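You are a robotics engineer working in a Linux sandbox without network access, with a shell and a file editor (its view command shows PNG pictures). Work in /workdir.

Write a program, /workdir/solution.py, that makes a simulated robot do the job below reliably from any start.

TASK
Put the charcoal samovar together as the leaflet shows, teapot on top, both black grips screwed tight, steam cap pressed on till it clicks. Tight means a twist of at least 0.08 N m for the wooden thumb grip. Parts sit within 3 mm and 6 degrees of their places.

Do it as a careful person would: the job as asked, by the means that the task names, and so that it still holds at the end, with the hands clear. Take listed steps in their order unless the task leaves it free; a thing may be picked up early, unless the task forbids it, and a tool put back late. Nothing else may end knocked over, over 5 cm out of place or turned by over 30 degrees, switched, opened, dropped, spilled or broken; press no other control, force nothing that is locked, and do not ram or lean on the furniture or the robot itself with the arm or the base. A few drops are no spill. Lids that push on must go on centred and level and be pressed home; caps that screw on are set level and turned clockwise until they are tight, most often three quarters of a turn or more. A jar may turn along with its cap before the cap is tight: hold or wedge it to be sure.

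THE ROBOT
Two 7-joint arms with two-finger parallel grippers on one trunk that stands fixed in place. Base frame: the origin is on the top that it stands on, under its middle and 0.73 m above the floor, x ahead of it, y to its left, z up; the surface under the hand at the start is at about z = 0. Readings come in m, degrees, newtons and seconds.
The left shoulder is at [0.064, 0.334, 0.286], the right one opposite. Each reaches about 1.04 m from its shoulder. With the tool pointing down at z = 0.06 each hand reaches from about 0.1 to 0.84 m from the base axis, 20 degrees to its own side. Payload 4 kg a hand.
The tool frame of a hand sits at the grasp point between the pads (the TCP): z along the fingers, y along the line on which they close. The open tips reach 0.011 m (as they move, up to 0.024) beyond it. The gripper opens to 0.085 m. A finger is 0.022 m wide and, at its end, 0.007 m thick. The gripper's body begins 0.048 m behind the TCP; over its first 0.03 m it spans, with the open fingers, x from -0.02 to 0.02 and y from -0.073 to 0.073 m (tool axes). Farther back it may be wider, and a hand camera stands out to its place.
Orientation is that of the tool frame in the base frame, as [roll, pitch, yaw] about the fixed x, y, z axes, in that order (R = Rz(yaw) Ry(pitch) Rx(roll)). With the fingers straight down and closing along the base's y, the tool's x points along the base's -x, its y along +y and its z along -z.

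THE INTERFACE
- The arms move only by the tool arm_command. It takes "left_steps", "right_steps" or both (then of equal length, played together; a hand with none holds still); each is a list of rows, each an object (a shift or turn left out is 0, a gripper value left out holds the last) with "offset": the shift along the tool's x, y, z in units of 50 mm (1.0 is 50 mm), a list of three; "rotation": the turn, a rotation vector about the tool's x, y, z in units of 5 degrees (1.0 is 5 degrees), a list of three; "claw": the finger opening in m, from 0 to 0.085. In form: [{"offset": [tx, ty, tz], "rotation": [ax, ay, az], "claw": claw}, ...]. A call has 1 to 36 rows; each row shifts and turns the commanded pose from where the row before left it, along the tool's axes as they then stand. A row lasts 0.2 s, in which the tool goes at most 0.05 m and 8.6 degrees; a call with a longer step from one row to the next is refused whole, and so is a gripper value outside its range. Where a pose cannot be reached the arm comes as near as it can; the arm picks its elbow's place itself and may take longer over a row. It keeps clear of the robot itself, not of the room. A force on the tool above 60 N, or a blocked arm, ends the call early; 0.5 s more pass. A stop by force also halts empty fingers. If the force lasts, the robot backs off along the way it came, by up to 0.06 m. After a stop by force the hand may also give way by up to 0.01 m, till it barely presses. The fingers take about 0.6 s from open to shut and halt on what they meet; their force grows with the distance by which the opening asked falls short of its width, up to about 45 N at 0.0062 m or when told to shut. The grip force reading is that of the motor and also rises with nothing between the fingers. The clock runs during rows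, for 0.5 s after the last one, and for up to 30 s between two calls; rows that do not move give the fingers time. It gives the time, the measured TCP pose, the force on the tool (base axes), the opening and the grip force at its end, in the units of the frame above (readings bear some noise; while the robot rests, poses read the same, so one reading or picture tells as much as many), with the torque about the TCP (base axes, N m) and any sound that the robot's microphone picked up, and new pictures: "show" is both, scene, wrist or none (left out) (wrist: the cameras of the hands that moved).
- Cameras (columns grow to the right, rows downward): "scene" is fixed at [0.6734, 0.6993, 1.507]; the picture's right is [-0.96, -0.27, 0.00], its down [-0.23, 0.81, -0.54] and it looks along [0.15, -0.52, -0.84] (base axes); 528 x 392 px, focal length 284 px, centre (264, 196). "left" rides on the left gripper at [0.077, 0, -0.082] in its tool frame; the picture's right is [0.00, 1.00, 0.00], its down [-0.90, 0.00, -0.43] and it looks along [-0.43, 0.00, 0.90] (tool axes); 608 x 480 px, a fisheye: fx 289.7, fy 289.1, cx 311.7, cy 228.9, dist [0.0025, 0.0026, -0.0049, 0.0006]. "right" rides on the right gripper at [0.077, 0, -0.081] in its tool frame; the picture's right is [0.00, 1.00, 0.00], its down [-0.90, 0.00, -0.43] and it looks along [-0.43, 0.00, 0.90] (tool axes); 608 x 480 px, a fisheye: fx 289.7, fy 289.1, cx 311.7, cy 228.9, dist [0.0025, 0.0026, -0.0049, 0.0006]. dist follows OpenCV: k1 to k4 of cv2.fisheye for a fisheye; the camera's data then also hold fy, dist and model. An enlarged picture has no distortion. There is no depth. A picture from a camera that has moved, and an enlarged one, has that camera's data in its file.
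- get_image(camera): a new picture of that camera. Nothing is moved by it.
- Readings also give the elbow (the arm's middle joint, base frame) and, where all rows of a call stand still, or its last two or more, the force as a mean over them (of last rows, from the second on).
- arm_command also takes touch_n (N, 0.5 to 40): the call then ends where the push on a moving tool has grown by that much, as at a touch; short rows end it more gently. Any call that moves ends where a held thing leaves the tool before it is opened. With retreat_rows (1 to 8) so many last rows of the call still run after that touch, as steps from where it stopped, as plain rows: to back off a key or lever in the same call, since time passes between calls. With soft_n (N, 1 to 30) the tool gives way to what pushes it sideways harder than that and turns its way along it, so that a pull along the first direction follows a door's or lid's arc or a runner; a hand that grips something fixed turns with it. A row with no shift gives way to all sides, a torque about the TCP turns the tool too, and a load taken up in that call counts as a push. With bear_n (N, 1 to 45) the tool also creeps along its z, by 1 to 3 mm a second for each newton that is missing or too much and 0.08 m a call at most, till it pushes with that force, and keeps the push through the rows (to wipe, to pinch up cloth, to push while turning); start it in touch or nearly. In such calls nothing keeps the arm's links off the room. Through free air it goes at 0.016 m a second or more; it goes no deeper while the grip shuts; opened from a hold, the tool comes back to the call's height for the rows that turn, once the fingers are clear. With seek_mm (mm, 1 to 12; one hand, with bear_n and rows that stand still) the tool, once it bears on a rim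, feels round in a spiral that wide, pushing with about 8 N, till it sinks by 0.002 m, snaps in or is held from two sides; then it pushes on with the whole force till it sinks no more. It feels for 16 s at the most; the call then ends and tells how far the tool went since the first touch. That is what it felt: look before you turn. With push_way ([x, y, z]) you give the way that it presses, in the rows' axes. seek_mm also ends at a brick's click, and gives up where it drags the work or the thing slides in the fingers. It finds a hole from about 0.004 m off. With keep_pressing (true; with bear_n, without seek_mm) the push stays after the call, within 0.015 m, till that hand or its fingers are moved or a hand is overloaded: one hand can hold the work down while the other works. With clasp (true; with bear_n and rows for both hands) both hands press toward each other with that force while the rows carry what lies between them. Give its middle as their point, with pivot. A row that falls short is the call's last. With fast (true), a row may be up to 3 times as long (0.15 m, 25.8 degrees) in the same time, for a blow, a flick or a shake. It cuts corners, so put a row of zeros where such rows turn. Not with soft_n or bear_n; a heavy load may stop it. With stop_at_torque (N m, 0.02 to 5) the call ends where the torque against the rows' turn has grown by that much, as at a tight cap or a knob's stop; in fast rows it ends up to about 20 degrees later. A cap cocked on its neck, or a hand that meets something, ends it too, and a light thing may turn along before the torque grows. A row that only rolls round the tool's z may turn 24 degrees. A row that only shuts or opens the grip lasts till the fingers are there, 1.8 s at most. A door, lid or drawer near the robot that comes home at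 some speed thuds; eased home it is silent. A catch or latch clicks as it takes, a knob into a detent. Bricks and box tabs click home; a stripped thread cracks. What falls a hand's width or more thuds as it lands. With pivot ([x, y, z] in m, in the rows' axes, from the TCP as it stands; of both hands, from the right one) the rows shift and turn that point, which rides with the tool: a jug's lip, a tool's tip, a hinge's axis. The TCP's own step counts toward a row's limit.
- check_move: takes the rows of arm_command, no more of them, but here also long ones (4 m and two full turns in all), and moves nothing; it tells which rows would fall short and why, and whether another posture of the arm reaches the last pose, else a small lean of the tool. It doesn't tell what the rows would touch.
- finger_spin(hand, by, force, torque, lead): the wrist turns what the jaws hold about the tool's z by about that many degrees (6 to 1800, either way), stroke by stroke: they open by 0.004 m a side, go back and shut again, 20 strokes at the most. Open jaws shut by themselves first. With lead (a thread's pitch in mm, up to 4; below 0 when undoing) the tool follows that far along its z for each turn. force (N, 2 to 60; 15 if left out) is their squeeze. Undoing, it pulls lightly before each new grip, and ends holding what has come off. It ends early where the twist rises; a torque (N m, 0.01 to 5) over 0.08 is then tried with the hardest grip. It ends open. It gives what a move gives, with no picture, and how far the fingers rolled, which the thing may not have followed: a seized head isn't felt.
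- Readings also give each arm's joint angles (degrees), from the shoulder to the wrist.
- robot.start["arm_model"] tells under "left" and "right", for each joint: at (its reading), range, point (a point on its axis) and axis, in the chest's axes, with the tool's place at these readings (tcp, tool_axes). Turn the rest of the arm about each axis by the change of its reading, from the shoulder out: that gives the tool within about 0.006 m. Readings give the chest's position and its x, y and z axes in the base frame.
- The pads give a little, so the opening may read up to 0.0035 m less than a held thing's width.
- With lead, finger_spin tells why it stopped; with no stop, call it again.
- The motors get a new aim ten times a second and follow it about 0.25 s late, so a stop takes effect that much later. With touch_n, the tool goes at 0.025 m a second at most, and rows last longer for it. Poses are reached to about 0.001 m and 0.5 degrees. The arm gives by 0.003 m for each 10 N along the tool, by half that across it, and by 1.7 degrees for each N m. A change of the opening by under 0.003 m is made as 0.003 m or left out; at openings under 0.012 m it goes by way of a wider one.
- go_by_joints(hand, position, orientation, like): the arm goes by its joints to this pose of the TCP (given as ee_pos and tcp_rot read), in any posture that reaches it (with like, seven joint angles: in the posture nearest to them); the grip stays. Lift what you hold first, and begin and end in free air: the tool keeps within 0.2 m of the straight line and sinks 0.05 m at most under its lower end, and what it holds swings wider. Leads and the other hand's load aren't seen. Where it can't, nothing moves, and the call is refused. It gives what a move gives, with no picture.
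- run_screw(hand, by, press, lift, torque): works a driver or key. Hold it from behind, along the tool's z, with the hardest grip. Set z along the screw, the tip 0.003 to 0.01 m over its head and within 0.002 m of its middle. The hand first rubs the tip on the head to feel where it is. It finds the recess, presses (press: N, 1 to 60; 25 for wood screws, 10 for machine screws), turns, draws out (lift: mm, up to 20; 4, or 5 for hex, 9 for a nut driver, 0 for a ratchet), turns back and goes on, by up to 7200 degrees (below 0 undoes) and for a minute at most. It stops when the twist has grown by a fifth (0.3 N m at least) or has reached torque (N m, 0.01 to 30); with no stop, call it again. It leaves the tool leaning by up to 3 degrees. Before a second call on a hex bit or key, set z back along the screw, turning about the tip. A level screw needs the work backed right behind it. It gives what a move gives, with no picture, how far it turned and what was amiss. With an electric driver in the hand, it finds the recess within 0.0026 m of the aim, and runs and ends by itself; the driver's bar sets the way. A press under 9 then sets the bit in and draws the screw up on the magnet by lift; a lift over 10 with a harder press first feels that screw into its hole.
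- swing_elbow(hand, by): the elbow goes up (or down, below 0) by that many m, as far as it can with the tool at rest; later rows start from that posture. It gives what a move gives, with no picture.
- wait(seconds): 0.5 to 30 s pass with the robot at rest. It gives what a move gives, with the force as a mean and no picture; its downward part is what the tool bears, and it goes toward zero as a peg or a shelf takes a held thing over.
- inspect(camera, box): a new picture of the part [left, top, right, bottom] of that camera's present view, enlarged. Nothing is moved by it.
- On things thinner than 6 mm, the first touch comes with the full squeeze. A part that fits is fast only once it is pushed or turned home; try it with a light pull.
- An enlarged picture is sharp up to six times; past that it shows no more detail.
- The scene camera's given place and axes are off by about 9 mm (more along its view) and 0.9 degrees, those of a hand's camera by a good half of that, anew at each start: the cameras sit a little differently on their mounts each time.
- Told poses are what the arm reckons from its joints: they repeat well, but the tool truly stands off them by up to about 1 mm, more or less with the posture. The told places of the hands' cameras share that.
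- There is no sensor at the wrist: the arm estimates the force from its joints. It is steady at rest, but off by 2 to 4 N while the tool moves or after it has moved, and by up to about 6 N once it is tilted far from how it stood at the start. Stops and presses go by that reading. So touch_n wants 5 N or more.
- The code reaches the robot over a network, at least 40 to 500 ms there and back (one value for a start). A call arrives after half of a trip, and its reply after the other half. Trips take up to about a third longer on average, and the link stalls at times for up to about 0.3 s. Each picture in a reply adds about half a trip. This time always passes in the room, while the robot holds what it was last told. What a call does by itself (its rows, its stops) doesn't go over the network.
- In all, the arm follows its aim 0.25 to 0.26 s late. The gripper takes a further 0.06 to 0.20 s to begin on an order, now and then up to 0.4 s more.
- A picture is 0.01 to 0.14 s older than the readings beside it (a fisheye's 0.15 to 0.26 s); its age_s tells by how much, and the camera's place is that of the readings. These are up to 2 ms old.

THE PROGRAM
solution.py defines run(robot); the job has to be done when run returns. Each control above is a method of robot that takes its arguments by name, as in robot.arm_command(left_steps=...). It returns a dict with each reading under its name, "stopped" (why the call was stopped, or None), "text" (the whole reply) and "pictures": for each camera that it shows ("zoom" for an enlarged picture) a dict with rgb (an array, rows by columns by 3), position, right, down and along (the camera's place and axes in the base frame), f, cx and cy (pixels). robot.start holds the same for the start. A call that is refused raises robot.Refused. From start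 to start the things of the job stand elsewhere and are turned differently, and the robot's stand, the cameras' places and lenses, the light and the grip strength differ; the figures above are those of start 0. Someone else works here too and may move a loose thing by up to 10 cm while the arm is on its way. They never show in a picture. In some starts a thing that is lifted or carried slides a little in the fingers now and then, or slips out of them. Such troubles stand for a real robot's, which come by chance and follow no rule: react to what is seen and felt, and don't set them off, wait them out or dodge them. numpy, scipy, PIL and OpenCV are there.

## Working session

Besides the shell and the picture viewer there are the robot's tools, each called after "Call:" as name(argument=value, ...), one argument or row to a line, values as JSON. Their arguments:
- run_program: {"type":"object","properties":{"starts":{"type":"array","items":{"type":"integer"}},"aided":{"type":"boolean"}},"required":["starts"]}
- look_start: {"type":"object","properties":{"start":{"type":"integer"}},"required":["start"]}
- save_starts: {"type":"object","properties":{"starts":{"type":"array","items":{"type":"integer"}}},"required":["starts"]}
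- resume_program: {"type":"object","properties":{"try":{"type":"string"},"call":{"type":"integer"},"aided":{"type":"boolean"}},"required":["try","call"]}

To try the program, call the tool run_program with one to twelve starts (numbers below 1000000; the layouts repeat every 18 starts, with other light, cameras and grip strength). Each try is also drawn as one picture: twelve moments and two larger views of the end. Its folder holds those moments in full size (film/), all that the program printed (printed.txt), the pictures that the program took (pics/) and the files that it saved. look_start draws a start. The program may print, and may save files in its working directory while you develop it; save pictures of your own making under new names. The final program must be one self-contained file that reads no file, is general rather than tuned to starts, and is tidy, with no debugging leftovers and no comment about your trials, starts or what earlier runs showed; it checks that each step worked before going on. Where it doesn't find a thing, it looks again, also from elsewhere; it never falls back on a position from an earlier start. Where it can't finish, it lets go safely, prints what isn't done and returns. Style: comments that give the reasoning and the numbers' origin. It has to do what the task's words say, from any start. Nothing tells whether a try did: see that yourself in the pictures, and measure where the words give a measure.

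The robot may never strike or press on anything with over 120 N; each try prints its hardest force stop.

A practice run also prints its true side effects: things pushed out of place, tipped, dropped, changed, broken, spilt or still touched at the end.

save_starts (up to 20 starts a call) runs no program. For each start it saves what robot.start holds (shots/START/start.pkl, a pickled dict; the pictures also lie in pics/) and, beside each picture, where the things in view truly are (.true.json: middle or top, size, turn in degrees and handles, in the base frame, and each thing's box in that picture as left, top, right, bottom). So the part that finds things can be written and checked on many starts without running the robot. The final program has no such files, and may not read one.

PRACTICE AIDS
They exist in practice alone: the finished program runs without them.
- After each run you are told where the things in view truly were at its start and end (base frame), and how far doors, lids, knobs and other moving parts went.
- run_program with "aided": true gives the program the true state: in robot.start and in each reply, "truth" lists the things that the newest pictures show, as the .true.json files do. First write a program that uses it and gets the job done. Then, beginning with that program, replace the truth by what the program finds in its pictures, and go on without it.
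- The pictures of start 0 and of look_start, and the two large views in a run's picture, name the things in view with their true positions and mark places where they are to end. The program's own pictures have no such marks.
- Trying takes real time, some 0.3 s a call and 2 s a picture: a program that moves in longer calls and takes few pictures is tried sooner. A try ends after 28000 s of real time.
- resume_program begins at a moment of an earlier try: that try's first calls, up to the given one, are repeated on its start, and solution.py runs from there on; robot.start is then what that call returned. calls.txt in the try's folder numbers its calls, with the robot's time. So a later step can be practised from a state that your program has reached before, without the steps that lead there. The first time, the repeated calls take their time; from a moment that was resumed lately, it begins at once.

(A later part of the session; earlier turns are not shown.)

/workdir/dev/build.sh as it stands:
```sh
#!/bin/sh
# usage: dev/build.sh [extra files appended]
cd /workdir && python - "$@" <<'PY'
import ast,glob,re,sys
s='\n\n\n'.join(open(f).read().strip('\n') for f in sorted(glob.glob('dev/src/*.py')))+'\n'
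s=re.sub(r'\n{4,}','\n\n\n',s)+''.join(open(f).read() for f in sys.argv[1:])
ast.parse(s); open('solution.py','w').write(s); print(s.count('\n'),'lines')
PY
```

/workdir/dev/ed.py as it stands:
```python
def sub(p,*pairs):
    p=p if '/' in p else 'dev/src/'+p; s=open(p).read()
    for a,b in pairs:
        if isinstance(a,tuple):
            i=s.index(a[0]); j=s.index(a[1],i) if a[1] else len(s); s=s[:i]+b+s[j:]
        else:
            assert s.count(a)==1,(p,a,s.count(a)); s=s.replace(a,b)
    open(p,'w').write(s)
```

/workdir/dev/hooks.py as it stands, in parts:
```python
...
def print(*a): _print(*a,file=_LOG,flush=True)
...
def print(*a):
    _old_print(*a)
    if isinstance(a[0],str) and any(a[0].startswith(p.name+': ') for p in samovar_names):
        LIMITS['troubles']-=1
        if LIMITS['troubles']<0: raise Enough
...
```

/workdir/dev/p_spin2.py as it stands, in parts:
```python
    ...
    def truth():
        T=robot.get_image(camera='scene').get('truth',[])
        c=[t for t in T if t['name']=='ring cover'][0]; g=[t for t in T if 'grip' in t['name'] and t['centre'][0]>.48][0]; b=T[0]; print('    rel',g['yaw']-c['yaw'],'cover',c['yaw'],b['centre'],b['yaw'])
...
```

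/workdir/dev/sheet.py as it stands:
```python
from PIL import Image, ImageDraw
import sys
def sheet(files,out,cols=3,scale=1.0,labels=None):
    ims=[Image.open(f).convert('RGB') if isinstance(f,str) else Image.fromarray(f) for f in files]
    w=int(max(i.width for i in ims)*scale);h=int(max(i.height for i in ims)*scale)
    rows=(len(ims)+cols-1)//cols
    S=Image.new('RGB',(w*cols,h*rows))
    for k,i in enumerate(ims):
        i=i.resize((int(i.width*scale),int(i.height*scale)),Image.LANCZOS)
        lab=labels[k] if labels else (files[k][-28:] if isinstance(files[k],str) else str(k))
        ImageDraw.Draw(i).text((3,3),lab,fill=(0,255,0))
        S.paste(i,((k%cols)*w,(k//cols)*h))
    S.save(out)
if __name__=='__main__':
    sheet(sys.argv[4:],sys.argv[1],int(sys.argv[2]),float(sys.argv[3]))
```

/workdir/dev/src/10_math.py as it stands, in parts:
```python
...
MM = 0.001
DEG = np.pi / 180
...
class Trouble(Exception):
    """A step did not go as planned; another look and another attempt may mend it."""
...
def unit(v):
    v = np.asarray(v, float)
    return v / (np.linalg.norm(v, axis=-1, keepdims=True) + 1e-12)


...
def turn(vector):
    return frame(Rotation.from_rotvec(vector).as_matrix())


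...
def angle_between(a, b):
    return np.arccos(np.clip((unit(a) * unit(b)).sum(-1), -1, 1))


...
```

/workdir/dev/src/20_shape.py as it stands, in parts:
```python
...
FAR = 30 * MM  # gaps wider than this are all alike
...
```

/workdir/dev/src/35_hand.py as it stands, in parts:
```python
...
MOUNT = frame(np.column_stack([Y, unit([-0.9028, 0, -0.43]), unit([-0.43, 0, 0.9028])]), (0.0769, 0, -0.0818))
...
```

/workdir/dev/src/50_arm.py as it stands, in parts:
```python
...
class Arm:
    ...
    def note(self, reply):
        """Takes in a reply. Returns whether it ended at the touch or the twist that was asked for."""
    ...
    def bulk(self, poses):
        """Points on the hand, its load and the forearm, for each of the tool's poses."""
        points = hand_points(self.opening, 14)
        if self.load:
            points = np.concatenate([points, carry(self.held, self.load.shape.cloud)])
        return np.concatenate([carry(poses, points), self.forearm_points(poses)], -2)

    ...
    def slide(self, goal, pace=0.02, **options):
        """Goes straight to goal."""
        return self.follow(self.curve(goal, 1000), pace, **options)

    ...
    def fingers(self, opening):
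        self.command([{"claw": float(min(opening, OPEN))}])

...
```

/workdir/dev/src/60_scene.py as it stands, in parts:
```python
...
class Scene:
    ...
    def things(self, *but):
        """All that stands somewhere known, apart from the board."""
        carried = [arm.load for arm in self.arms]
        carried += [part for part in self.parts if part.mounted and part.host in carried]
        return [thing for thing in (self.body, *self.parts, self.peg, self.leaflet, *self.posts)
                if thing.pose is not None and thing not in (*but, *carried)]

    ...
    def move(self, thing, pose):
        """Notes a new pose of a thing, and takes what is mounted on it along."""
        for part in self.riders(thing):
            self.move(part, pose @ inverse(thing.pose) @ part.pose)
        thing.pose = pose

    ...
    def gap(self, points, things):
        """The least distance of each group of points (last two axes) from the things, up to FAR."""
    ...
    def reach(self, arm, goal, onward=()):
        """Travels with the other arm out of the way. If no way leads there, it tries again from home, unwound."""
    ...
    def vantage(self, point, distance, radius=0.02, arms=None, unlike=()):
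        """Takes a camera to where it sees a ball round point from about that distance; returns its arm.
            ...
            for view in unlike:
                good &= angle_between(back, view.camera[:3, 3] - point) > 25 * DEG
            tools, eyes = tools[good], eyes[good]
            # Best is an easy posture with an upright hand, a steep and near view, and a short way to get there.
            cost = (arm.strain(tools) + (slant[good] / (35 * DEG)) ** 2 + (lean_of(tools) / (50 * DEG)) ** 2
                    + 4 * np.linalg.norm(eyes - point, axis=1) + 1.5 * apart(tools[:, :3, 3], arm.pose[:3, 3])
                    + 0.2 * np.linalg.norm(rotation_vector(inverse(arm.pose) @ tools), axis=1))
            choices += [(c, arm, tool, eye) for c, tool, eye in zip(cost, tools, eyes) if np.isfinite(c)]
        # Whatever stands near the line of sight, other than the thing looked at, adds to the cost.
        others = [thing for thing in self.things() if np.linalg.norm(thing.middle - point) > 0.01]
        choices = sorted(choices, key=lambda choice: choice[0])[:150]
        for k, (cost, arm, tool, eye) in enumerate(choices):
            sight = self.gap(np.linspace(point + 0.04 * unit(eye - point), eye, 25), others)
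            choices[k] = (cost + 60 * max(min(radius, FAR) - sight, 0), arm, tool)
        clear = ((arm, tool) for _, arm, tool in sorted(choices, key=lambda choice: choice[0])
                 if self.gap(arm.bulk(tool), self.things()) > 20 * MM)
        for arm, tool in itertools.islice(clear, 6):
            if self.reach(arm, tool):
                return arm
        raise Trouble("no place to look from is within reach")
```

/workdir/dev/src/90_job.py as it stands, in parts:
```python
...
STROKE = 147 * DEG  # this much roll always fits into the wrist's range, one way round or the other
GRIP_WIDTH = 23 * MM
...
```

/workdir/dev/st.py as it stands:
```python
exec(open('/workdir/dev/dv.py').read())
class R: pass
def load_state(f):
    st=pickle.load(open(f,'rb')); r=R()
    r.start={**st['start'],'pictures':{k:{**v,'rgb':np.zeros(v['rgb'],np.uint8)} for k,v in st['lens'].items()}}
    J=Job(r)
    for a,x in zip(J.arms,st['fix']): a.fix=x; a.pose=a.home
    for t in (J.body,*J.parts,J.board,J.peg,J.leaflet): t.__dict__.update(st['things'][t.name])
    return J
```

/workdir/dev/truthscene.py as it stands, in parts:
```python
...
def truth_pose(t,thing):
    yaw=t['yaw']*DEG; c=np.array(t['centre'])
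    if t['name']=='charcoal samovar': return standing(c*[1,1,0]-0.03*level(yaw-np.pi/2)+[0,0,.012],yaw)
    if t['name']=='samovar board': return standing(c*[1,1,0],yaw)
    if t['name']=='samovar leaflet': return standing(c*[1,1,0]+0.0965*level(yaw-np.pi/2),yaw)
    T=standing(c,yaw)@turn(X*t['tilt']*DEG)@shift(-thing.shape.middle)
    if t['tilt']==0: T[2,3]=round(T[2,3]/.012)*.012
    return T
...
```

```bash
cd /workdir && cat > dev/e36.py <<'EOF'


def run(robot):
    log = open("log.txt", "w")
    def show(tag, r, pic=False):
        print(tag, r["time"], r["right_ee_pos"], r["right_tcp_rot"], "F", r["right_ft_force"], "T", r["right_ft_torque"], r["right_opening"], r["right_gripper_force"], "J", r["right_joint angles"], "E", r["right_elbow"], r.get("heard") or "", r["stopped"] or "", file=log, flush=True)
        if pic:
            t = robot.get_image(camera="right")["truth"]
            print("    ", [(x["name"][:6], x["centre"], x["yaw"], x["tilt"]) for x in t if x["name"] in ("charcoal samovar", "ring cover", "wooden thumb grip")], file=log, flush=True)
    show("start", robot.start, True)
    arm = Arm.__new__(Arm)
    arm.robot, arm.side, arm.clicked, arm.shoulder = robot, "right", False, np.array([0.06, -0.334, 0.286])
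    arm.note(robot.start)
    tool = arm.pose
    for k in range(2):
        arm.fingers(GRIP_WIDTH - 3 * MM); show("close", arm.reply, True)
        arm.slide(tool @ turn(Z * STROKE)); show("roll ", arm.reply, True)
        arm.fingers(GRIP_WIDTH + 8 * MM); show("open", arm.reply, True)
        arm.slide(tool); show("slide", arm.reply, True)
EOF
dev/build.sh dev/e36.py; cd runs/054_start732/pics; python ../../../dev/sheet.py /tmp/a.png 4 0.6 176_zoom.png 180_zoom.png 186_zoom.png 189_zoom.png 205_zoom.png 208_zoom.png 211_zoom.png 214_zoom.png
```

```text
2159 lines
```

Call:
resume_program(
  try="054_start732",
  call=162,
  aided=true,
)

```text
start 732: the program ran to its end; ended at 495 s after 17 calls; force stops 0; side effects: none; picture: runs/055_start732/film.png
truly, at the start (base frame, m): charcoal samovar middle [0.453, -0.073, 0.112], turned -135.0 degrees; tap key middle [0.703, -0.086, 0.042], turned 49.0 degrees; ring cover middle [0.609, -0.271, 0.025], turned 130.0 degrees; chimney damper middle [0.655, -0.486, 0.019], turned 109.0 degrees; teapot crown middle [0.619, 0.007, 0.035], turned 47.0 degrees; brewing teapot middle [0.381, 0.154, 0.045], turned 138.0 degrees; leaf infuser middle [0.169, 0.347, 0.025], turned -33.0 degrees; teapot cover middle [0.233, 0.161, 0.027], turned 115.0 degrees; wooden thumb grip middle [0.755, -0.261, 0.025], turned -41.0 degrees; wooden thumb grip middle [0.656, -0.143, 0.025], turned 44.0 degrees; steam cap middle [0.793, -0.239, 0.021], turned 148.0 degrees; samovar board middle [0.456, -0.039, 0.018], turned 135.0 degrees
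truly, at the end (base frame, m): charcoal samovar middle [0.453, -0.073, 0.112], turned -135.0 degrees; tap key middle [0.404, -0.024, 0.12], turned 45.0 degrees; ring cover middle [0.475, -0.094, 0.184], turned -133.0 degrees; chimney damper middle [0.655, -0.486, 0.019], turned 109.0 degrees; teapot crown middle [0.619, 0.007, 0.035], turned 47.0 degrees; brewing teapot middle [0.381, 0.154, 0.045], turned 138.0 degrees; leaf infuser middle [0.169, 0.347, 0.025], turned -33.0 degrees; teapot cover middle [0.233, 0.161, 0.027], turned 115.0 degrees; wooden thumb grip middle [0.513, -0.054, 0.198], turned 24.0 degrees; wooden thumb grip middle [0.656, -0.143, 0.025], turned 44.0 degrees; steam cap middle [0.793, -0.239, 0.021], turned 148.0 degrees; samovar board middle [0.456, -0.039, 0.018], turned 135.0 degrees
```

```bash
cd /workdir && cat runs/055_*/log.txt; cp dev/final_054.py solution.py
```

```text
start 468.4 [0.5132, -0.0542, 0.2185] [-179.8, -0.1, 45.4] F [-1.7, -0.4, 0.5] T [0.03, -0.2, 0.13] 0.0368 0.1 J [31.9, 33.8, 1.5, 76.1, -1.1, 70.1, 15.1] E [0.2622, -0.2111, 0.6351]  
     [('charco', [0.453, -0.073, 0.112], -135.0, 0), ('ring c', [0.475, -0.095, 0.184], -135.0, 0), ('wooden', [0.513, -0.055, 0.198], -42.0, 0), ('wooden', [0.656, -0.143, 0.025], 44.0, 0)]
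close 469.6 [0.5131, -0.0543, 0.2183] [-179.8, -0.1, 45.3] F [-2.0, -0.3, 0.6] T [0.03, -0.2, 0.11] 0.0228 17.3 J [31.9, 33.9, 1.5, 76.1, -1.1, 70.1, 15.1] E [0.2622, -0.2111, 0.6351]  
     [('charco', [0.453, -0.073, 0.112], -135.0, 0), ('ring c', [0.474, -0.095, 0.184], -134.0, 0), ('wooden', [0.513, -0.055, 0.198], -41.0, 0), ('wooden', [0.656, -0.143, 0.025], 44.0, 0)]
roll  475.0 [0.5123, -0.0549, 0.2181] [-180.0, 0.1, -101.6] F [-2.7, -2.5, -1.4] T [-0.02, -0.05, 0.14] 0.0228 17.1 J [52.0, 36.7, 37.3, 77.3, -22.3, 73.2, -115.5] E [0.2221, -0.1331, 0.6211]  
     [('charco', [0.453, -0.073, 0.112], -135.0, 0), ('ring c', [0.475, -0.095, 0.184], -134.0, 0), ('wooden', [0.513, -0.055, 0.198], 172.0, 0), ('wooden', [0.656, -0.143, 0.025], 44.0, 0)]
open 476.1 [0.5126, -0.0541, 0.2184] [180.0, 0.1, -101.7] F [-1.7, -0.6, -1.7] T [0.12, -0.07, 0.07] 0.0316 0.1 J [52.0, 36.8, 37.2, 77.2, -22.3, 73.3, -115.6] E [0.2221, -0.1331, 0.6211]  
     [('charco', [0.453, -0.073, 0.112], -135.0, 0), ('ring c', [0.475, -0.095, 0.184], -134.0, 0), ('wooden', [0.513, -0.055, 0.198], 172.0, 0), ('wooden', [0.656, -0.143, 0.025], 44.0, 0)]
slide 481.6 [0.5134, -0.0542, 0.2187] [-179.7, -0.2, 45.4] F [-1.8, -0.7, 0.1] T [0.07, -0.22, -0.04] 0.0316 0.1 J [31.6, 33.8, 1.1, 76.1, -1.0, 69.9, 15.0] E [0.262, -0.2121, 0.635]  
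     [('charco', [0.453, -0.073, 0.112], -135.0, 0), ('ring c', [0.475, -0.095, 0.184], -134.0, 0), ('wooden', [0.513, -0.055, 0.198], 172.0, 0), ('wooden', [0.656, -0.143, 0.025], 44.0, 0)]
close 482.9 [0.5134, -0.0542, 0.2187] [-179.8, -0.2, 45.4] F [-1.7, -0.6, 0.3] T [0.09, -0.23, -0.03] 0.0228 17.0 J [31.7, 33.8, 1.1, 76.1, -1.0, 69.9, 15.0] E [0.262, -0.2121, 0.635]  
     [('charco', [0.453, -0.073, 0.112], -135.0, 0), ('ring c', [0.475, -0.095, 0.184], -134.0, 0), ('wooden', [0.513, -0.055, 0.198], 171.0, 0), ('wooden', [0.656, -0.143, 0.025], 44.0, 0)]
roll  488.4 [0.512, -0.0547, 0.2183] [-180.0, 0.2, -101.5] F [-2.6, -2.4, -0.4] T [-0.01, -0.15, -0.1] 0.0224 16.3 J [52.6, 36.9, 38.6, 77.4, -23.2, 73.4, -114.7] E [0.2211, -0.1308, 0.6199]  
     [('charco', [0.453, -0.073, 0.112], -135.0, 0), ('ring c', [0.475, -0.094, 0.184], -133.0, 0), ('wooden', [0.513, -0.054, 0.198], 24.0, 0), ('wooden', [0.656, -0.143, 0.025], 44.0, 0)]
open 489.4 [0.5128, -0.054, 0.2187] [-180.0, 0.2, -101.5] F [-2.0, -0.8, -0.7] T [0.06, -0.17, -0.07] 0.0316 0.0 J [52.6, 37.1, 38.5, 77.2, -23.2, 73.5, -114.7] E [0.2212, -0.13, 0.619]  
     [('charco', [0.453, -0.073, 0.112], -135.0, 0), ('ring c', [0.475, -0.094, 0.184], -133.0, 0), ('wooden', [0.513, -0.054, 0.198], 24.0, 0), ('wooden', [0.656, -0.143, 0.025], 44.0, 0)]
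slide 494.9 [0.5128, -0.0539, 0.2188] [-179.7, 0.1, 45.3] F [-1.6, -1.5, -0.9] T [0.19, -0.08, -0.02] 0.0316 0.0 J [32.6, 34.0, 2.7, 75.8, -1.9, 70.4, 15.6] E [0.2611, -0.2081, 0.635]  
     [('charco', [0.453, -0.073, 0.112], -135.0, 0), ('ring c', [0.475, -0.094, 0.184], -133.0, 0), ('wooden', [0.513, -0.054, 0.198], 24.0, 0), ('wooden', [0.656, -0.143, 0.025], 44.0, 0)]
```

View /tmp/a.png

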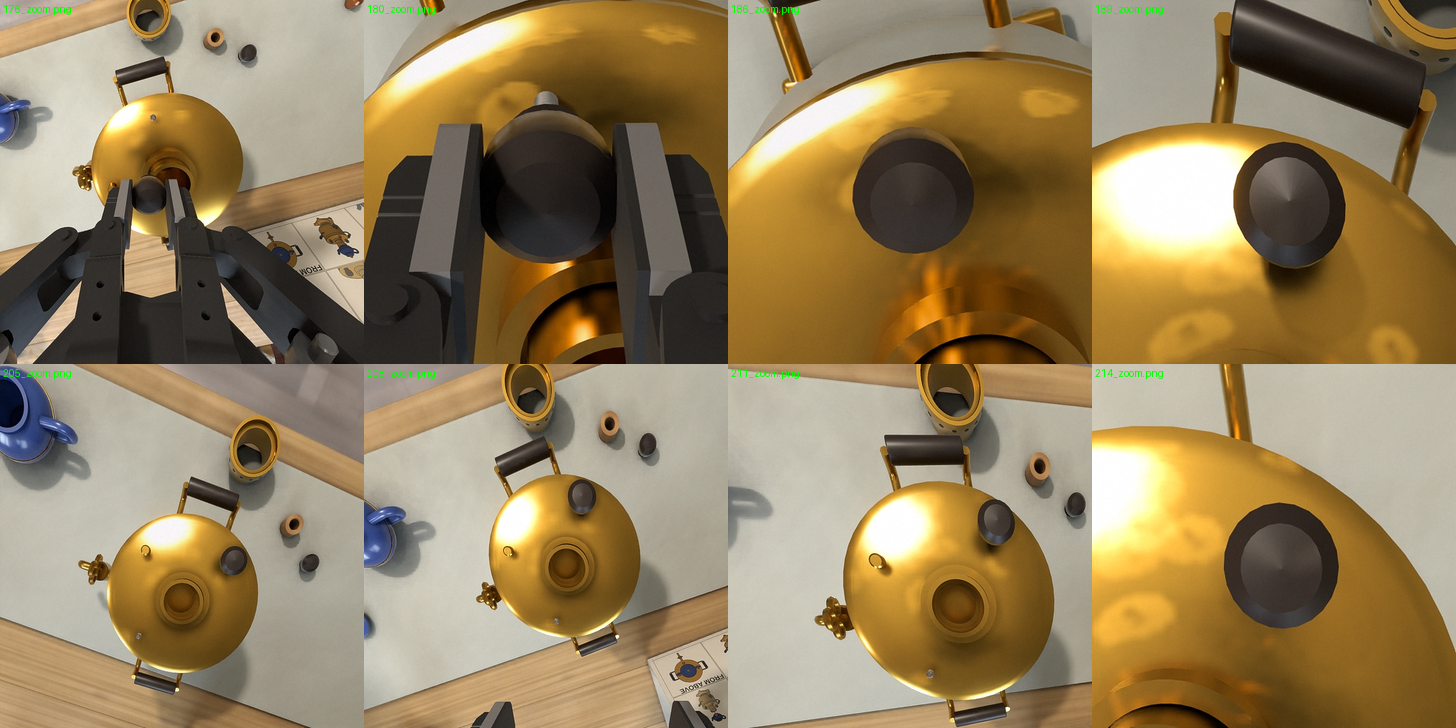

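```bash
cd /workdir && cat > dev/e37.py <<'EOF'


def run(robot):
    r = robot.start
    print(r["time"], r["right_ee_pos"], r["right_tcp_rot"], "F", r["right_ft_force"], "T", r["right_ft_torque"], r["right_opening"], r["right_gripper_force"], "J", r["right_joint angles"], "E", r["right_elbow"], r.get("heard") or "", r["stopped"] or "")
    print(r["text"][:600])
    t = robot.get_image(camera="right")["truth"]
    print("    ", [(x["name"][:6], x["centre"], x["yaw"], x["tilt"]) for x in t if x["name"] in ("charcoal samovar", "ring cover", "wooden thumb grip")])
EOF
dev/build.sh dev/e37.py
```

```text
2148 lines
```

Call:
resume_program(
  try="054_start732",
  call=164,
  aided=true,
)

```text
start 732: the program ran to its end; ended at 476 s after 1 calls; force stops 0; side effects: sv knob1 is still touched; picture: runs/056_start732/film.png
truly, at the start (base frame, m): charcoal samovar middle [0.453, -0.073, 0.112], turned -135.0 degrees; tap key middle [0.703, -0.086, 0.042], turned 49.0 degrees; ring cover middle [0.609, -0.271, 0.025], turned 130.0 degrees; chimney damper middle [0.655, -0.486, 0.019], turned 109.0 degrees; teapot crown middle [0.619, 0.007, 0.035], turned 47.0 degrees; brewing teapot middle [0.381, 0.154, 0.045], turned 138.0 degrees; leaf infuser middle [0.169, 0.347, 0.025], turned -33.0 degrees; teapot cover middle [0.233, 0.161, 0.027], turned 115.0 degrees; wooden thumb grip middle [0.755, -0.261, 0.025], turned -41.0 degrees; wooden thumb grip middle [0.656, -0.143, 0.025], turned 44.0 degrees; steam cap middle [0.793, -0.239, 0.021], turned 148.0 degrees; samovar board middle [0.456, -0.039, 0.018], turned 135.0 degrees
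truly, at the end (base frame, m): charcoal samovar middle [0.456, -0.078, 0.117], turned -132.0 degrees; tap key middle [0.405, -0.031, 0.124], turned 39.0 degrees; ring cover middle [0.485, -0.092, 0.192], turned -123.0 degrees; chimney damper middle [0.655, -0.486, 0.019], turned 109.0 degrees; teapot crown middle [0.619, 0.007, 0.035], turned 47.0 degrees; brewing teapot middle [0.381, 0.154, 0.045], turned 138.0 degrees; leaf infuser middle [0.169, 0.347, 0.025], turned -33.0 degrees; teapot cover middle [0.233, 0.161, 0.027], turned 115.0 degrees; wooden thumb grip middle [0.515, -0.044, 0.202], turned -178.0 degrees; wooden thumb grip middle [0.656, -0.143, 0.025], turned 44.0 degrees; steam cap middle [0.793, -0.239, 0.021], turned 148.0 degrees; samovar board middle [0.456, -0.039, 0.018], turned 135.0 degrees
475.4 [0.512, -0.0557, 0.2172] [179.8, -0.1, -101.7] F [-4.0, -3.9, -0.6] T [0.01, -0.35, 0.07] 0.0224 17.4 J [51.8, 36.8, 37.2, 77.2, -22.2, 73.4, -115.5] E [0.2232, -0.1331, 0.6201]  
time: 475.4
left_ee_pos: [0.4437, 0.5112, 0.3714]
left_tcp_rot: [-180.0, -0.1, 24.5]
left_ft_force: [-0.5, -0.2, -1.8]
left_mean force: [-0.52, -0.13, -1.74]
left_ft_torque: [0.06, -0.08, 0.03]
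left_opening: 0.0852
left_gripper_force: 0.1
left_joint angles: [-15.3, 15.1, 14.0, 77.3, -3.6, 88.0, 4.5]
left_elbow: [0.1651, 0.3649, 0.6922]
right_ee_pos: [0.512, -0.0557, 0.2172]
right_tcp_rot: [179.8, -0.1, -101.7]
right_ft_force: [-4.0, -3.9, -0.6]
right_mean force: [-4.02, -3.91, -0.58]
right_ft_torque: [0.01, -0.35, 0.07]
right_opening: 0.0224
right_gripper_force: 17.4
right_joint angles: [51.8,
     [('charco', [0.456, -0.078, 0.117], -132.0, 6), ('ring c', [0.485, -0.092, 0.192], -123.0, 5), ('wooden', [0.515, -0.044, 0.202], -178.0, 5), ('wooden', [0.656, -0.143, 0.025], 44.0, 0)]
```

```bash
cd /workdir && cp dev/final_054.py solution.py; tail -52 runs/054_start726/calls.txt | awk '{printf "%s:%s:%s  ", $1,$2,$4} END{print ""}'; ls runs/054_start726/pics | grep png | tail -16 | tr '\n' ' '; cd runs/054_start726/pics; python ../../../dev/sheet.py /tmp/a.png 5 0.5 $(ls *zoom.png | tail -10)
```

```text
433:1113.2:inspect  434:1115.3:check_move  435:1119.2:arm_command  436:1119.6:inspect  437:1123.0:arm_command  438:1127.1:arm_command  439:1128.4:arm_command  440:1130.9:arm_command  441:1131.2:inspect  442:1133.0:check_move  443:1136.5:arm_command  444:1136.9:inspect  445:1139.0:inspect  446:1140.1:check_move  447:1142.1:arm_command  448:1142.5:inspect  449:1147.2:arm_command  450:1149.0:arm_command  451:1151.4:arm_command  452:1153.0:arm_command  453:1153.4:inspect  454:1154.0:check_move  455:1156.3:arm_command  456:1156.6:inspect  457:1158.1:check_move  458:1160.2:arm_command  459:1160.5:inspect  460:1162.6:check_move  461:1165.2:arm_command  462:1165.6:inspect  463:1169.8:check_move  464:1172.2:arm_command  465:1172.6:inspect  466:1175.4:check_move  467:1178.5:arm_command  468:1179.0:inspect  469:1180.5:check_move  470:1182.9:arm_command  471:1183.4:inspect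  472:1184.9:check_move  473:1187.1:arm_command  474:1187.5:inspect  475:1190.8:check_move  476:1193.9:arm_command  477:1194.3:inspect  478:1198.4:check_move  479:1202.3:arm_command  480:1202.7:inspect  481:1208.4:check_move  482:1214.5:arm_command  483:1215.0:check_move  484:1216.9:arm_command  
483_zoom.png 486_zoom.png 492_zoom.png 495_zoom.png 496_zoom.png 499_zoom.png 504_zoom.png 507_zoom.png 510_zoom.png 513_zoom.png 516_zoom.png 519_zoom.png 522_zoom.png 525_zoom.png 529_zoom.png 532_zoom.png 
```

View /tmp/a.png

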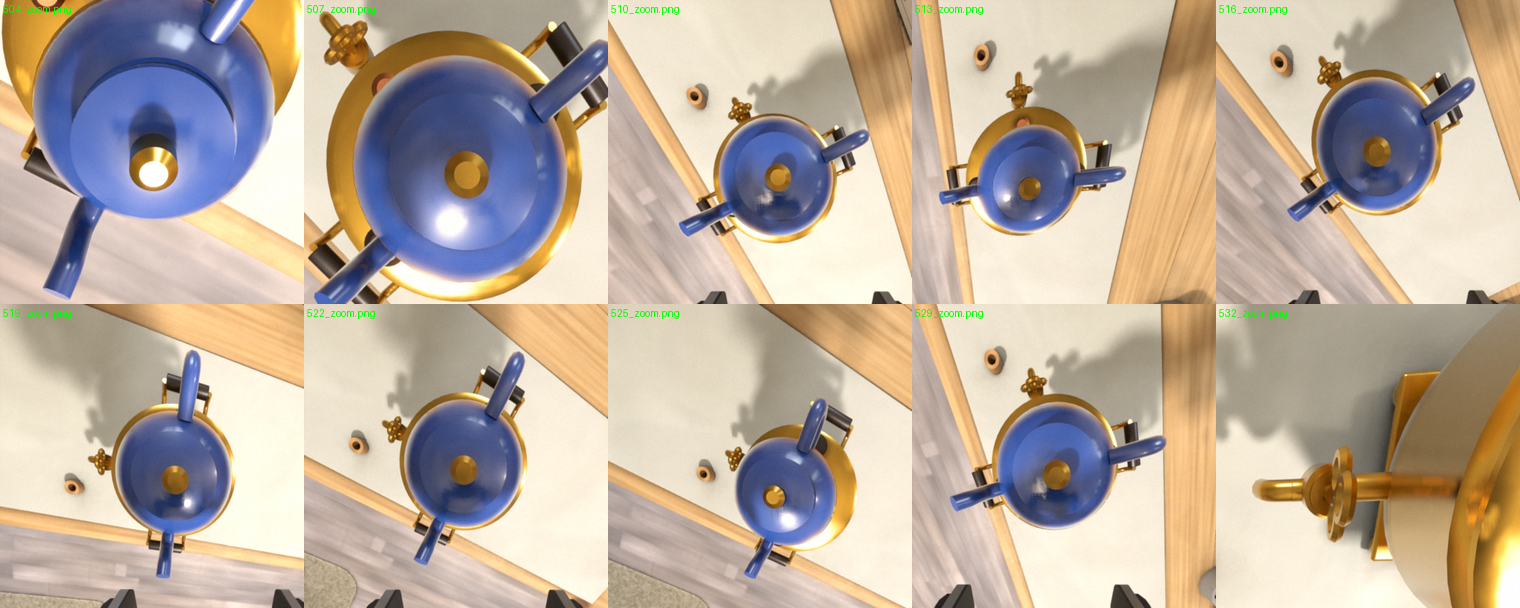

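```bash
cd /workdir && export OMP_NUM_THREADS=1 && cat > dev/t35.py <<'EOF'
exec(open('/workdir/dev/st.py').read())
J=load_state('runs/051_start115/state_482_leaf_infuser.pkl')
J.reach=lambda arm,tool,onward=(): (setattr(J,'got',tool),True)[1]
for lay in (6,7,16,2,8):
    t=[t for t in truth(lay) if t['name']=='charcoal samovar'][0]; J.move(J.body,truth_pose(t,J.body))
    out=[]; t0=time.time()
    for k in range(10):
        r=J.key.shape.radius+15*MM
        try: J.vantage(J.key.middle,0.13+r,r); e=(J.got@MOUNT)[:3,3]-J.key.middle; out.append('%d/%d'%(angle_between(e,Z)/DEG,np.linalg.norm(e)*1e3))
        except Trouble: out.append('FAIL')
    print(lay,out,'%.2f s'%((time.time()-t0)/10))
EOF
python dev/t35.py; python - <<'EOF'
exec(open('dev/ed.py').read())
sub('60_scene.py',(('        # Whatever stands near the line of sight, other','        raise Trouble("no place to look from'),
'''        clear = ((cost, arm, tool, eye) for cost, arm, tool, eye in sorted(choices, key=lambda choice: choice[0])
                 if self.gap(arm.bulk(tool), self.things()) > 20 * MM)
        # Whatever stands near the line of sight, other than the thing looked at, adds to the cost.
        others, ranked = [thing for thing in self.things() if np.linalg.norm(thing.middle - point) > 0.01], []
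        for cost, arm, tool, eye in itertools.islice(clear, 100):
            sight = self.gap(np.linspace(point + 0.04 * unit(eye - point), eye, 25), others)
            ranked.append((cost + 60 * max(min(radius, FAR) - sight, 0), arm, tool))
        for _, arm, tool in sorted(ranked, key=lambda choice: choice[0])[:6]:
            if self.reach(arm, tool):
                return arm
'''))
EOF
python dev/t35.py
```

```text
6 ['7/178', '7/188', '2/170', '4/159', '11/161', '6/170', '9/161', '7/171', '11/167', '3/173'] 0.20 s
7 ['3/161', '5/162', '7/169', '3/159', '10/167', '5/158', '5/175', '6/167', '3/178', '8/171'] 0.16 s
16 ['6/169', '8/181', '3/160', '7/171', '10/159', '4/160', '3/172', '5/158', '7/157', '10/168'] 0.16 s
2 ['4/170', '3/158', '3/159', '2/158', '9/162', '4/173', '9/180', '11/164', '6/163', '3/161'] 0.15 s
8 ['9/166', '9/173', '5/198', '14/165', '8/185', '7/164', '8/158', '9/161', '6/201', '8/177'] 0.24 s
6 ['7/178', '7/188', '2/170', '4/159', '11/161', '6/170', '9/161', '7/171', '11/167', '3/173'] 1.49 s
7 ['3/161', '5/162', '7/169', '3/159', '10/167', '5/158', '5/175', '6/167', '3/178', '8/171'] 0.57 s
16 ['6/169', '8/181', '3/160', '7/171', '10/159', '4/160', '3/172', '5/158', '7/157', '10/168'] 0.40 s
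2 ['4/170', '3/158', '3/159', '2/158', '9/162', '4/173', '9/180', '11/164', '6/163', '3/161'] 0.41 s
8 ['9/166', '9/173', '5/198', '14/165', '8/185', '7/164', '8/158', '9/161', '6/201', '8/177'] 1.58 s
```

```bash
cd /workdir && dev/build.sh; awk 'length>120' solution.py | wc -l; cp solution.py dev/final_057.py
```

```text
2139 lines
0
```

Call:
run_program(
  starts=[738,739,741,742,747,748,749,759,760,756,757,765],
)

```text
start 738: the program ran to its end; ended at 1144 s after 537 calls; force stops 0; side effects: none; picture: runs/057_start738/film.png
truly, at the start (base frame, m): charcoal samovar middle [0.456, -0.103, 0.112], turned 135.0 degrees; tap key middle [0.663, -0.083, 0.042], turned -48.0 degrees; ring cover middle [0.615, -0.321, 0.025], turned -44.0 degrees; chimney damper middle [0.731, -0.213, 0.025], turned -117.0 degrees; teapot crown middle [0.595, 0.001, 0.035], turned -75.0 degrees; brewing teapot middle [0.218, -0.003, 0.045], turned 83.0 degrees; leaf infuser middle [0.187, 0.269, 0.031], turned -49.0 degrees; teapot cover middle [0.367, 0.19, 0.027], turned -37.0 degrees; wooden thumb grip middle [0.617, -0.13, 0.025], turned -60.0 degrees; wooden thumb grip middle [0.7, -0.109, 0.025], turned -17.0 degrees; steam cap middle [0.67, -0.201, 0.021], turned -177.0 degrees; samovar leaflet middle [0.35, -0.463, 0.133], turned 147.0 degrees; samovar board middle [0.48, -0.078, 0.018], turned 135.0 degrees
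truly, at the end (base frame, m): charcoal samovar middle [0.455, -0.103, 0.112], turned 135.0 degrees; tap key middle [0.503, -0.055, 0.12], turned -45.0 degrees; ring cover middle [0.433, -0.125, 0.184], turned 135.0 degrees; chimney damper middle [0.434, -0.125, 0.217], turned -116.0 degrees; teapot crown middle [0.434, -0.125, 0.22], turned -75.0 degrees; brewing teapot middle [0.434, -0.125, 0.27], turned 135.0 degrees; leaf infuser middle [0.433, -0.125, 0.285], turned -48.0 degrees; teapot cover middle [0.434, -0.125, 0.311], turned -36.0 degrees; wooden thumb grip middle [0.472, -0.164, 0.196], turned -90.0 degrees; wooden thumb grip middle [0.395, -0.086, 0.196], turned 56.0 degrees; steam cap middle [0.472, -0.087, 0.192], turned -149.0 degrees; samovar leaflet middle [0.35, -0.463, 0.133], turned 147.0 degrees
left thumb grip: the right arm was stopped (stopped in row 18 (right hand): the held thing left the tool; the commanded pose is now the measured one)
left thumb grip: the fingers met something on the way down
The samovar is put together.

start 739: the program ran to its end; ended at 1350 s after 498 calls; force stops 0; side effects: none; picture: runs/057_start739/film.png
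truly, at the start (base frame, m): charcoal samovar middle [0.404, -0.016, 0.112], turned -127.0 degrees; tap key middle [0.714, -0.054, 0.042], turned -102.0 degrees; ring cover middle [0.573, -0.245, 0.025], turned -143.0 degrees; chimney damper middle [0.627, -0.055, 0.025], turned -20.0 degrees; teapot crown middle [0.6, 0.12, 0.035], turned 171.0 degrees; brewing teapot middle [0.29, 0.17, 0.045], turned 30.0 degrees; leaf infuser middle [0.226, 0.398, 0.025], turned -34.0 degrees; teapot cover middle [0.207, 0.28, 0.027], turned 86.0 degrees; wooden thumb grip middle [0.798, -0.317, 0.025], turned -160.0 degrees; wooden thumb grip middle [0.764, -0.367, 0.025], turned -82.0 degrees; steam cap middle [0.683, -0.287, 0.021], turned 18.0 degrees; samovar board middle [0.494, -0.002, 0.018], turned 132.0 degrees; samovar leaflet middle [0.439, -0.441, 0.133], turned 133.0 degrees
truly, at the end (base frame, m): charcoal samovar middle [0.404, -0.016, 0.112], turned -127.0 degrees; tap key middle [0.349, 0.026, 0.12], turned -127.0 degrees; ring cover middle [0.428, -0.034, 0.184], turned -128.0 degrees; teapot crown middle [0.429, -0.034, 0.22], turned 164.0 degrees; brewing teapot middle [0.429, -0.035, 0.27], turned -126.0 degrees; leaf infuser middle [0.428, -0.035, 0.285], turned -23.0 degrees; teapot cover middle [0.428, -0.035, 0.311], turned 79.0 degrees; wooden thumb grip middle [0.462, 0.01, 0.196], turned -152.0 degrees; wooden thumb grip middle [0.395, -0.077, 0.196], turned -74.0 degrees; steam cap middle [0.385, 0.0, 0.192], turned 23.0 degrees; samovar leaflet middle [0.439, -0.441, 0.133], turned 133.0 degrees
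The samovar is put together.

start 741: the simulator could not run this start; take another

start 742: the program ran to its end; ended at 1153 s after 544 calls; force stops 0; side effects: none; picture: runs/057_start742/film.png
truly, at the start (base frame, m): charcoal samovar middle [0.453, -0.07, 0.112], turned -139.0 degrees; tap key middle [0.512, 0.072, 0.042], turned 117.0 degrees; ring cover middle [0.592, -0.248, 0.025], turned 56.0 degrees; chimney damper middle [0.518, -0.356, 0.019], turned 28.0 degrees; teapot crown middle [0.353, 0.093, 0.035], turned 92.0 degrees; brewing teapot middle [0.188, 0.034, 0.045], turned 156.0 degrees; leaf infuser middle [0.426, 0.227, 0.025], turned 77.0 degrees; teapot cover middle [0.138, 0.268, 0.027], turned -132.0 degrees; wooden thumb grip middle [0.672, -0.342, 0.025], turned 87.0 degrees; wooden thumb grip middle [0.674, -0.05, 0.025], turned -107.0 degrees; steam cap middle [0.594, -0.404, 0.021], turned -132.0 degrees; samovar leaflet middle [0.437, -0.487, 0.133], turned 139.0 degrees; samovar board middle [0.439, -0.036, 0.018], turned 136.0 degrees
truly, at the end (base frame, m): charcoal samovar middle [0.452, -0.069, 0.112], turned -140.0 degrees; tap key middle [0.408, -0.016, 0.12], turned 41.0 degrees; ring cover middle [0.472, -0.093, 0.184], turned -140.0 degrees; teapot crown middle [0.473, -0.093, 0.22], turned 87.0 degrees; brewing teapot middle [0.472, -0.093, 0.27], turned -140.0 degrees; leaf infuser middle [0.472, -0.094, 0.285], turned 65.0 degrees; teapot cover middle [0.472, -0.094, 0.311], turned -136.0 degrees; wooden thumb grip middle [0.514, -0.057, 0.196], turned 134.0 degrees; wooden thumb grip middle [0.43, -0.128, 0.196], turned -112.0 degrees; steam cap middle [0.436, -0.051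, 0.192], turned -136.0 degrees; samovar leaflet middle [0.437, -0.487, 0.133], turned 139.0 degrees
left thumb grip: the fingers did not close on it
left thumb grip: it is no longer where it was
chimney damper: the right arm was stopped (stopped in row 6 (right hand): the held thing left the tool; the commanded pose is now the measured one)
The samovar is put together.

start 747: the simulator could not run this start; take another

start 748: the simulator could not run this start; take another

start 749: the program ran to its end; ended at 1371 s after 569 calls; force stops 0; side effects: none; picture: runs/057_start749/film.png
truly, at the start (base frame, m): charcoal samovar middle [0.476, -0.045, 0.112], turned 131.0 degrees; tap key middle [0.701, -0.182, 0.042], turned 73.0 degrees; ring cover middle [0.572, -0.247, 0.025], turned 134.0 degrees; chimney damper middle [0.766, -0.36, 0.025], turned -1.0 degrees; teapot crown middle [0.28, 0.23, 0.035], turned 126.0 degrees; brewing teapot middle [0.203, 0.162, 0.045], turned 132.0 degrees; leaf infuser middle [0.263, 0.006, 0.031], turned -32.0 degrees; teapot cover middle [0.22, 0.34, 0.027], turned 53.0 degrees; wooden thumb grip middle [0.793, -0.184, 0.025], turned 92.0 degrees; wooden thumb grip middle [0.649, -0.159, 0.025], turned 165.0 degrees; steam cap middle [0.601, -0.422, 0.021], turned 168.0 degrees; samovar board middle [0.449, -0.04, 0.018], turned 134.0 degrees; samovar leaflet middle [0.403, -0.541, 0.133], turned 127.0 degrees
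truly, at the end (base frame, m): charcoal samovar middle [0.476, -0.045, 0.112], turned 131.0 degrees; tap key middle [0.528, 0.0, 0.12], turned 131.0 degrees; ring cover middle [0.453, -0.065, 0.184], turned 130.0 degrees; teapot crown middle [0.453, -0.064, 0.22], turned 123.0 degrees; brewing teapot middle [0.453, -0.065, 0.27], turned 131.0 degrees; leaf infuser middle [0.454, -0.064, 0.285], turned -36.0 degrees; teapot cover middle [0.454, -0.064, 0.311], turned 49.0 degrees; wooden thumb grip middle [0.488, -0.107, 0.196], turned 68.0 degrees; wooden thumb grip middle [0.418, -0.023, 0.196], turned 179.0 degrees; steam cap middle [0.496, -0.03, 0.192], turned -77.0 degrees; samovar leaflet middle [0.403, -0.541, 0.133], turned 127.0 degrees
left thumb grip: the right arm was stopped (stopped in row 10 (right hand): the held thing left the tool; the commanded pose is now the measured one)
right thumb grip: the right arm was stopped (stopped in row 5 (right hand): the held thing left the tool; the commanded pose is now the measured one)
steam cap: the right arm was stopped (stopped in row 9 (right hand): the held thing left the tool; the commanded pose is now the measured one)
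brewing teapot: the right arm was stopped (stopped in row 8 (right hand): the held thing left the tool; the commanded pose is now the measured one)
The samovar is put together.

start 759: the simulator could not run this start; take another

start 760: the program ran to its end; ended at 984 s after 458 calls; force stops 0; side effects: none; picture: runs/057_start760/film.png
truly, at the start (base frame, m): charcoal samovar middle [0.453, -0.07, 0.112], turned -139.0 degrees; tap key middle [0.512, 0.072, 0.042], turned 117.0 degrees; ring cover middle [0.592, -0.248, 0.025], turned 56.0 degrees; chimney damper middle [0.518, -0.356, 0.019], turned 28.0 degrees; teapot crown middle [0.353, 0.093, 0.035], turned 92.0 degrees; brewing teapot middle [0.188, 0.034, 0.045], turned 156.0 degrees; leaf infuser middle [0.426, 0.227, 0.025], turned 77.0 degrees; teapot cover middle [0.138, 0.268, 0.027], turned -132.0 degrees; wooden thumb grip middle [0.672, -0.342, 0.025], turned 87.0 degrees; wooden thumb grip middle [0.674, -0.05, 0.025], turned -107.0 degrees; steam cap middle [0.594, -0.404, 0.021], turned -132.0 degrees; samovar leaflet middle [0.437, -0.487, 0.133], turned 139.0 degrees; samovar board middle [0.439, -0.036, 0.018], turned 136.0 degrees
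truly, at the end (base frame, m): charcoal samovar middle [0.453, -0.069, 0.112], turned -139.0 degrees; tap key middle [0.408, -0.017, 0.12], turned 41.0 degrees; ring cover middle [0.474, -0.092, 0.184], turned -139.0 degrees; chimney damper middle [0.474, -0.093, 0.217], turned 27.0 degrees; teapot crown middle [0.473, -0.093, 0.22], turned 88.0 degrees; brewing teapot middle [0.324, 0.03, 0.051], turned 109.0 degrees; leaf infuser middle [0.427, 0.228, 0.025], turned 78.0 degrees; teapot cover middle [0.138, 0.268, 0.027], turned -132.0 degrees; wooden thumb grip middle [0.516, -0.057, 0.196], turned 157.0 degrees; wooden thumb grip middle [0.432, -0.128, 0.196], turned -108.0 degrees; steam cap middle [0.438, -0.051, 0.192], turned -122.0 degrees; samovar leaflet middle [0.437, -0.487, 0.133], turned 139.0 degrees
brewing teapot: the left arm was stopped (stopped in row 7 (left hand): the held thing left the tool; the commanded pose is now the measured one)
solution.py:413: RuntimeWarning: invalid value encountered in sqrt
  return np.sqrt(0.05715 ** 2 - (opening / 2 - 0.0049) ** 2) - 0.0326
brewing teapot: no grasp is within reach
brewing teapot: no grasp is within reach
brewing teapot: no grasp is within reach
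brewing teapot: no grasp is within reach
brewing teapot: no grasp is within reach
brewing teapot: no grasp is within reach
brewing teapot: no grasp is within reach
brewing teapot: no grasp is within reach
brewing teapot: no grasp is within reach
brewing teapot: no grasp is within reach
brewing teapot: no grasp is within reach
brewing teapot: no grasp is within reach
brewing teapot: no grasp is within reach
brewing teapot: given up
Not done: brewing teapot, leaf infuser, teapot cover

start 756: the simulator could not run this start; take another

start 757: the simulator could not run this start; take another

start 765: the program ran to its end; ended at 1168 s after 494 calls; force stops 0; side effects: none; picture: runs/057_start765/film.png
truly, at the start (base frame, m): charcoal samovar middle [0.447, -0.095, 0.112], turned -53.0 degrees; tap key middle [0.772, -0.311, 0.042], turned 44.0 degrees; ring cover middle [0.579, -0.285, 0.025], turned 118.0 degrees; chimney damper middle [0.725, -0.132, 0.025], turned -107.0 degrees; teapot crown middle [0.482, 0.186, 0.03], turned -140.0 degrees; brewing teapot middle [0.194, 0.135, 0.045], turned -166.0 degrees; leaf infuser middle [0.298, -0.01, 0.031], turned 63.0 degrees; teapot cover middle [0.228, 0.304, 0.027], turned 139.0 degrees; wooden thumb grip middle [0.849, -0.246, 0.025], turned 0.0 degrees; wooden thumb grip middle [0.71, -0.379, 0.025], turned -103.0 degrees; steam cap middle [0.632, -0.021, 0.021], turned -56.0 degrees; samovar leaflet middle [0.429, -0.472, 0.133], turned 135.0 degrees; samovar board middle [0.469, -0.053, 0.018], turned 136.0 degrees
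truly, at the end (base frame, m): charcoal samovar middle [0.447, -0.096, 0.112], turned -54.0 degrees; tap key middle [0.391, -0.137, 0.12], turned 126.0 degrees; ring cover middle [0.473, -0.077, 0.184], turned -54.0 degrees; teapot crown middle [0.473, -0.077, 0.22], turned -149.0 degrees; brewing teapot middle [0.473, -0.076, 0.27], turned -54.0 degrees; leaf infuser middle [0.472, -0.076, 0.285], turned 70.0 degrees; teapot cover middle [0.472, -0.076, 0.311], turned 144.0 degrees; wooden thumb grip middle [0.505, -0.122, 0.196], turned -9.0 degrees; wooden thumb grip middle [0.44, -0.033, 0.196], turned -97.0 degrees; steam cap middle [0.428, -0.11, 0.192], turned -66.0 degrees; samovar leaflet middle [0.429, -0.472, 0.133], turned 135.0 degrees
teapot cover: it is no longer where it was
The samovar is put together.
```

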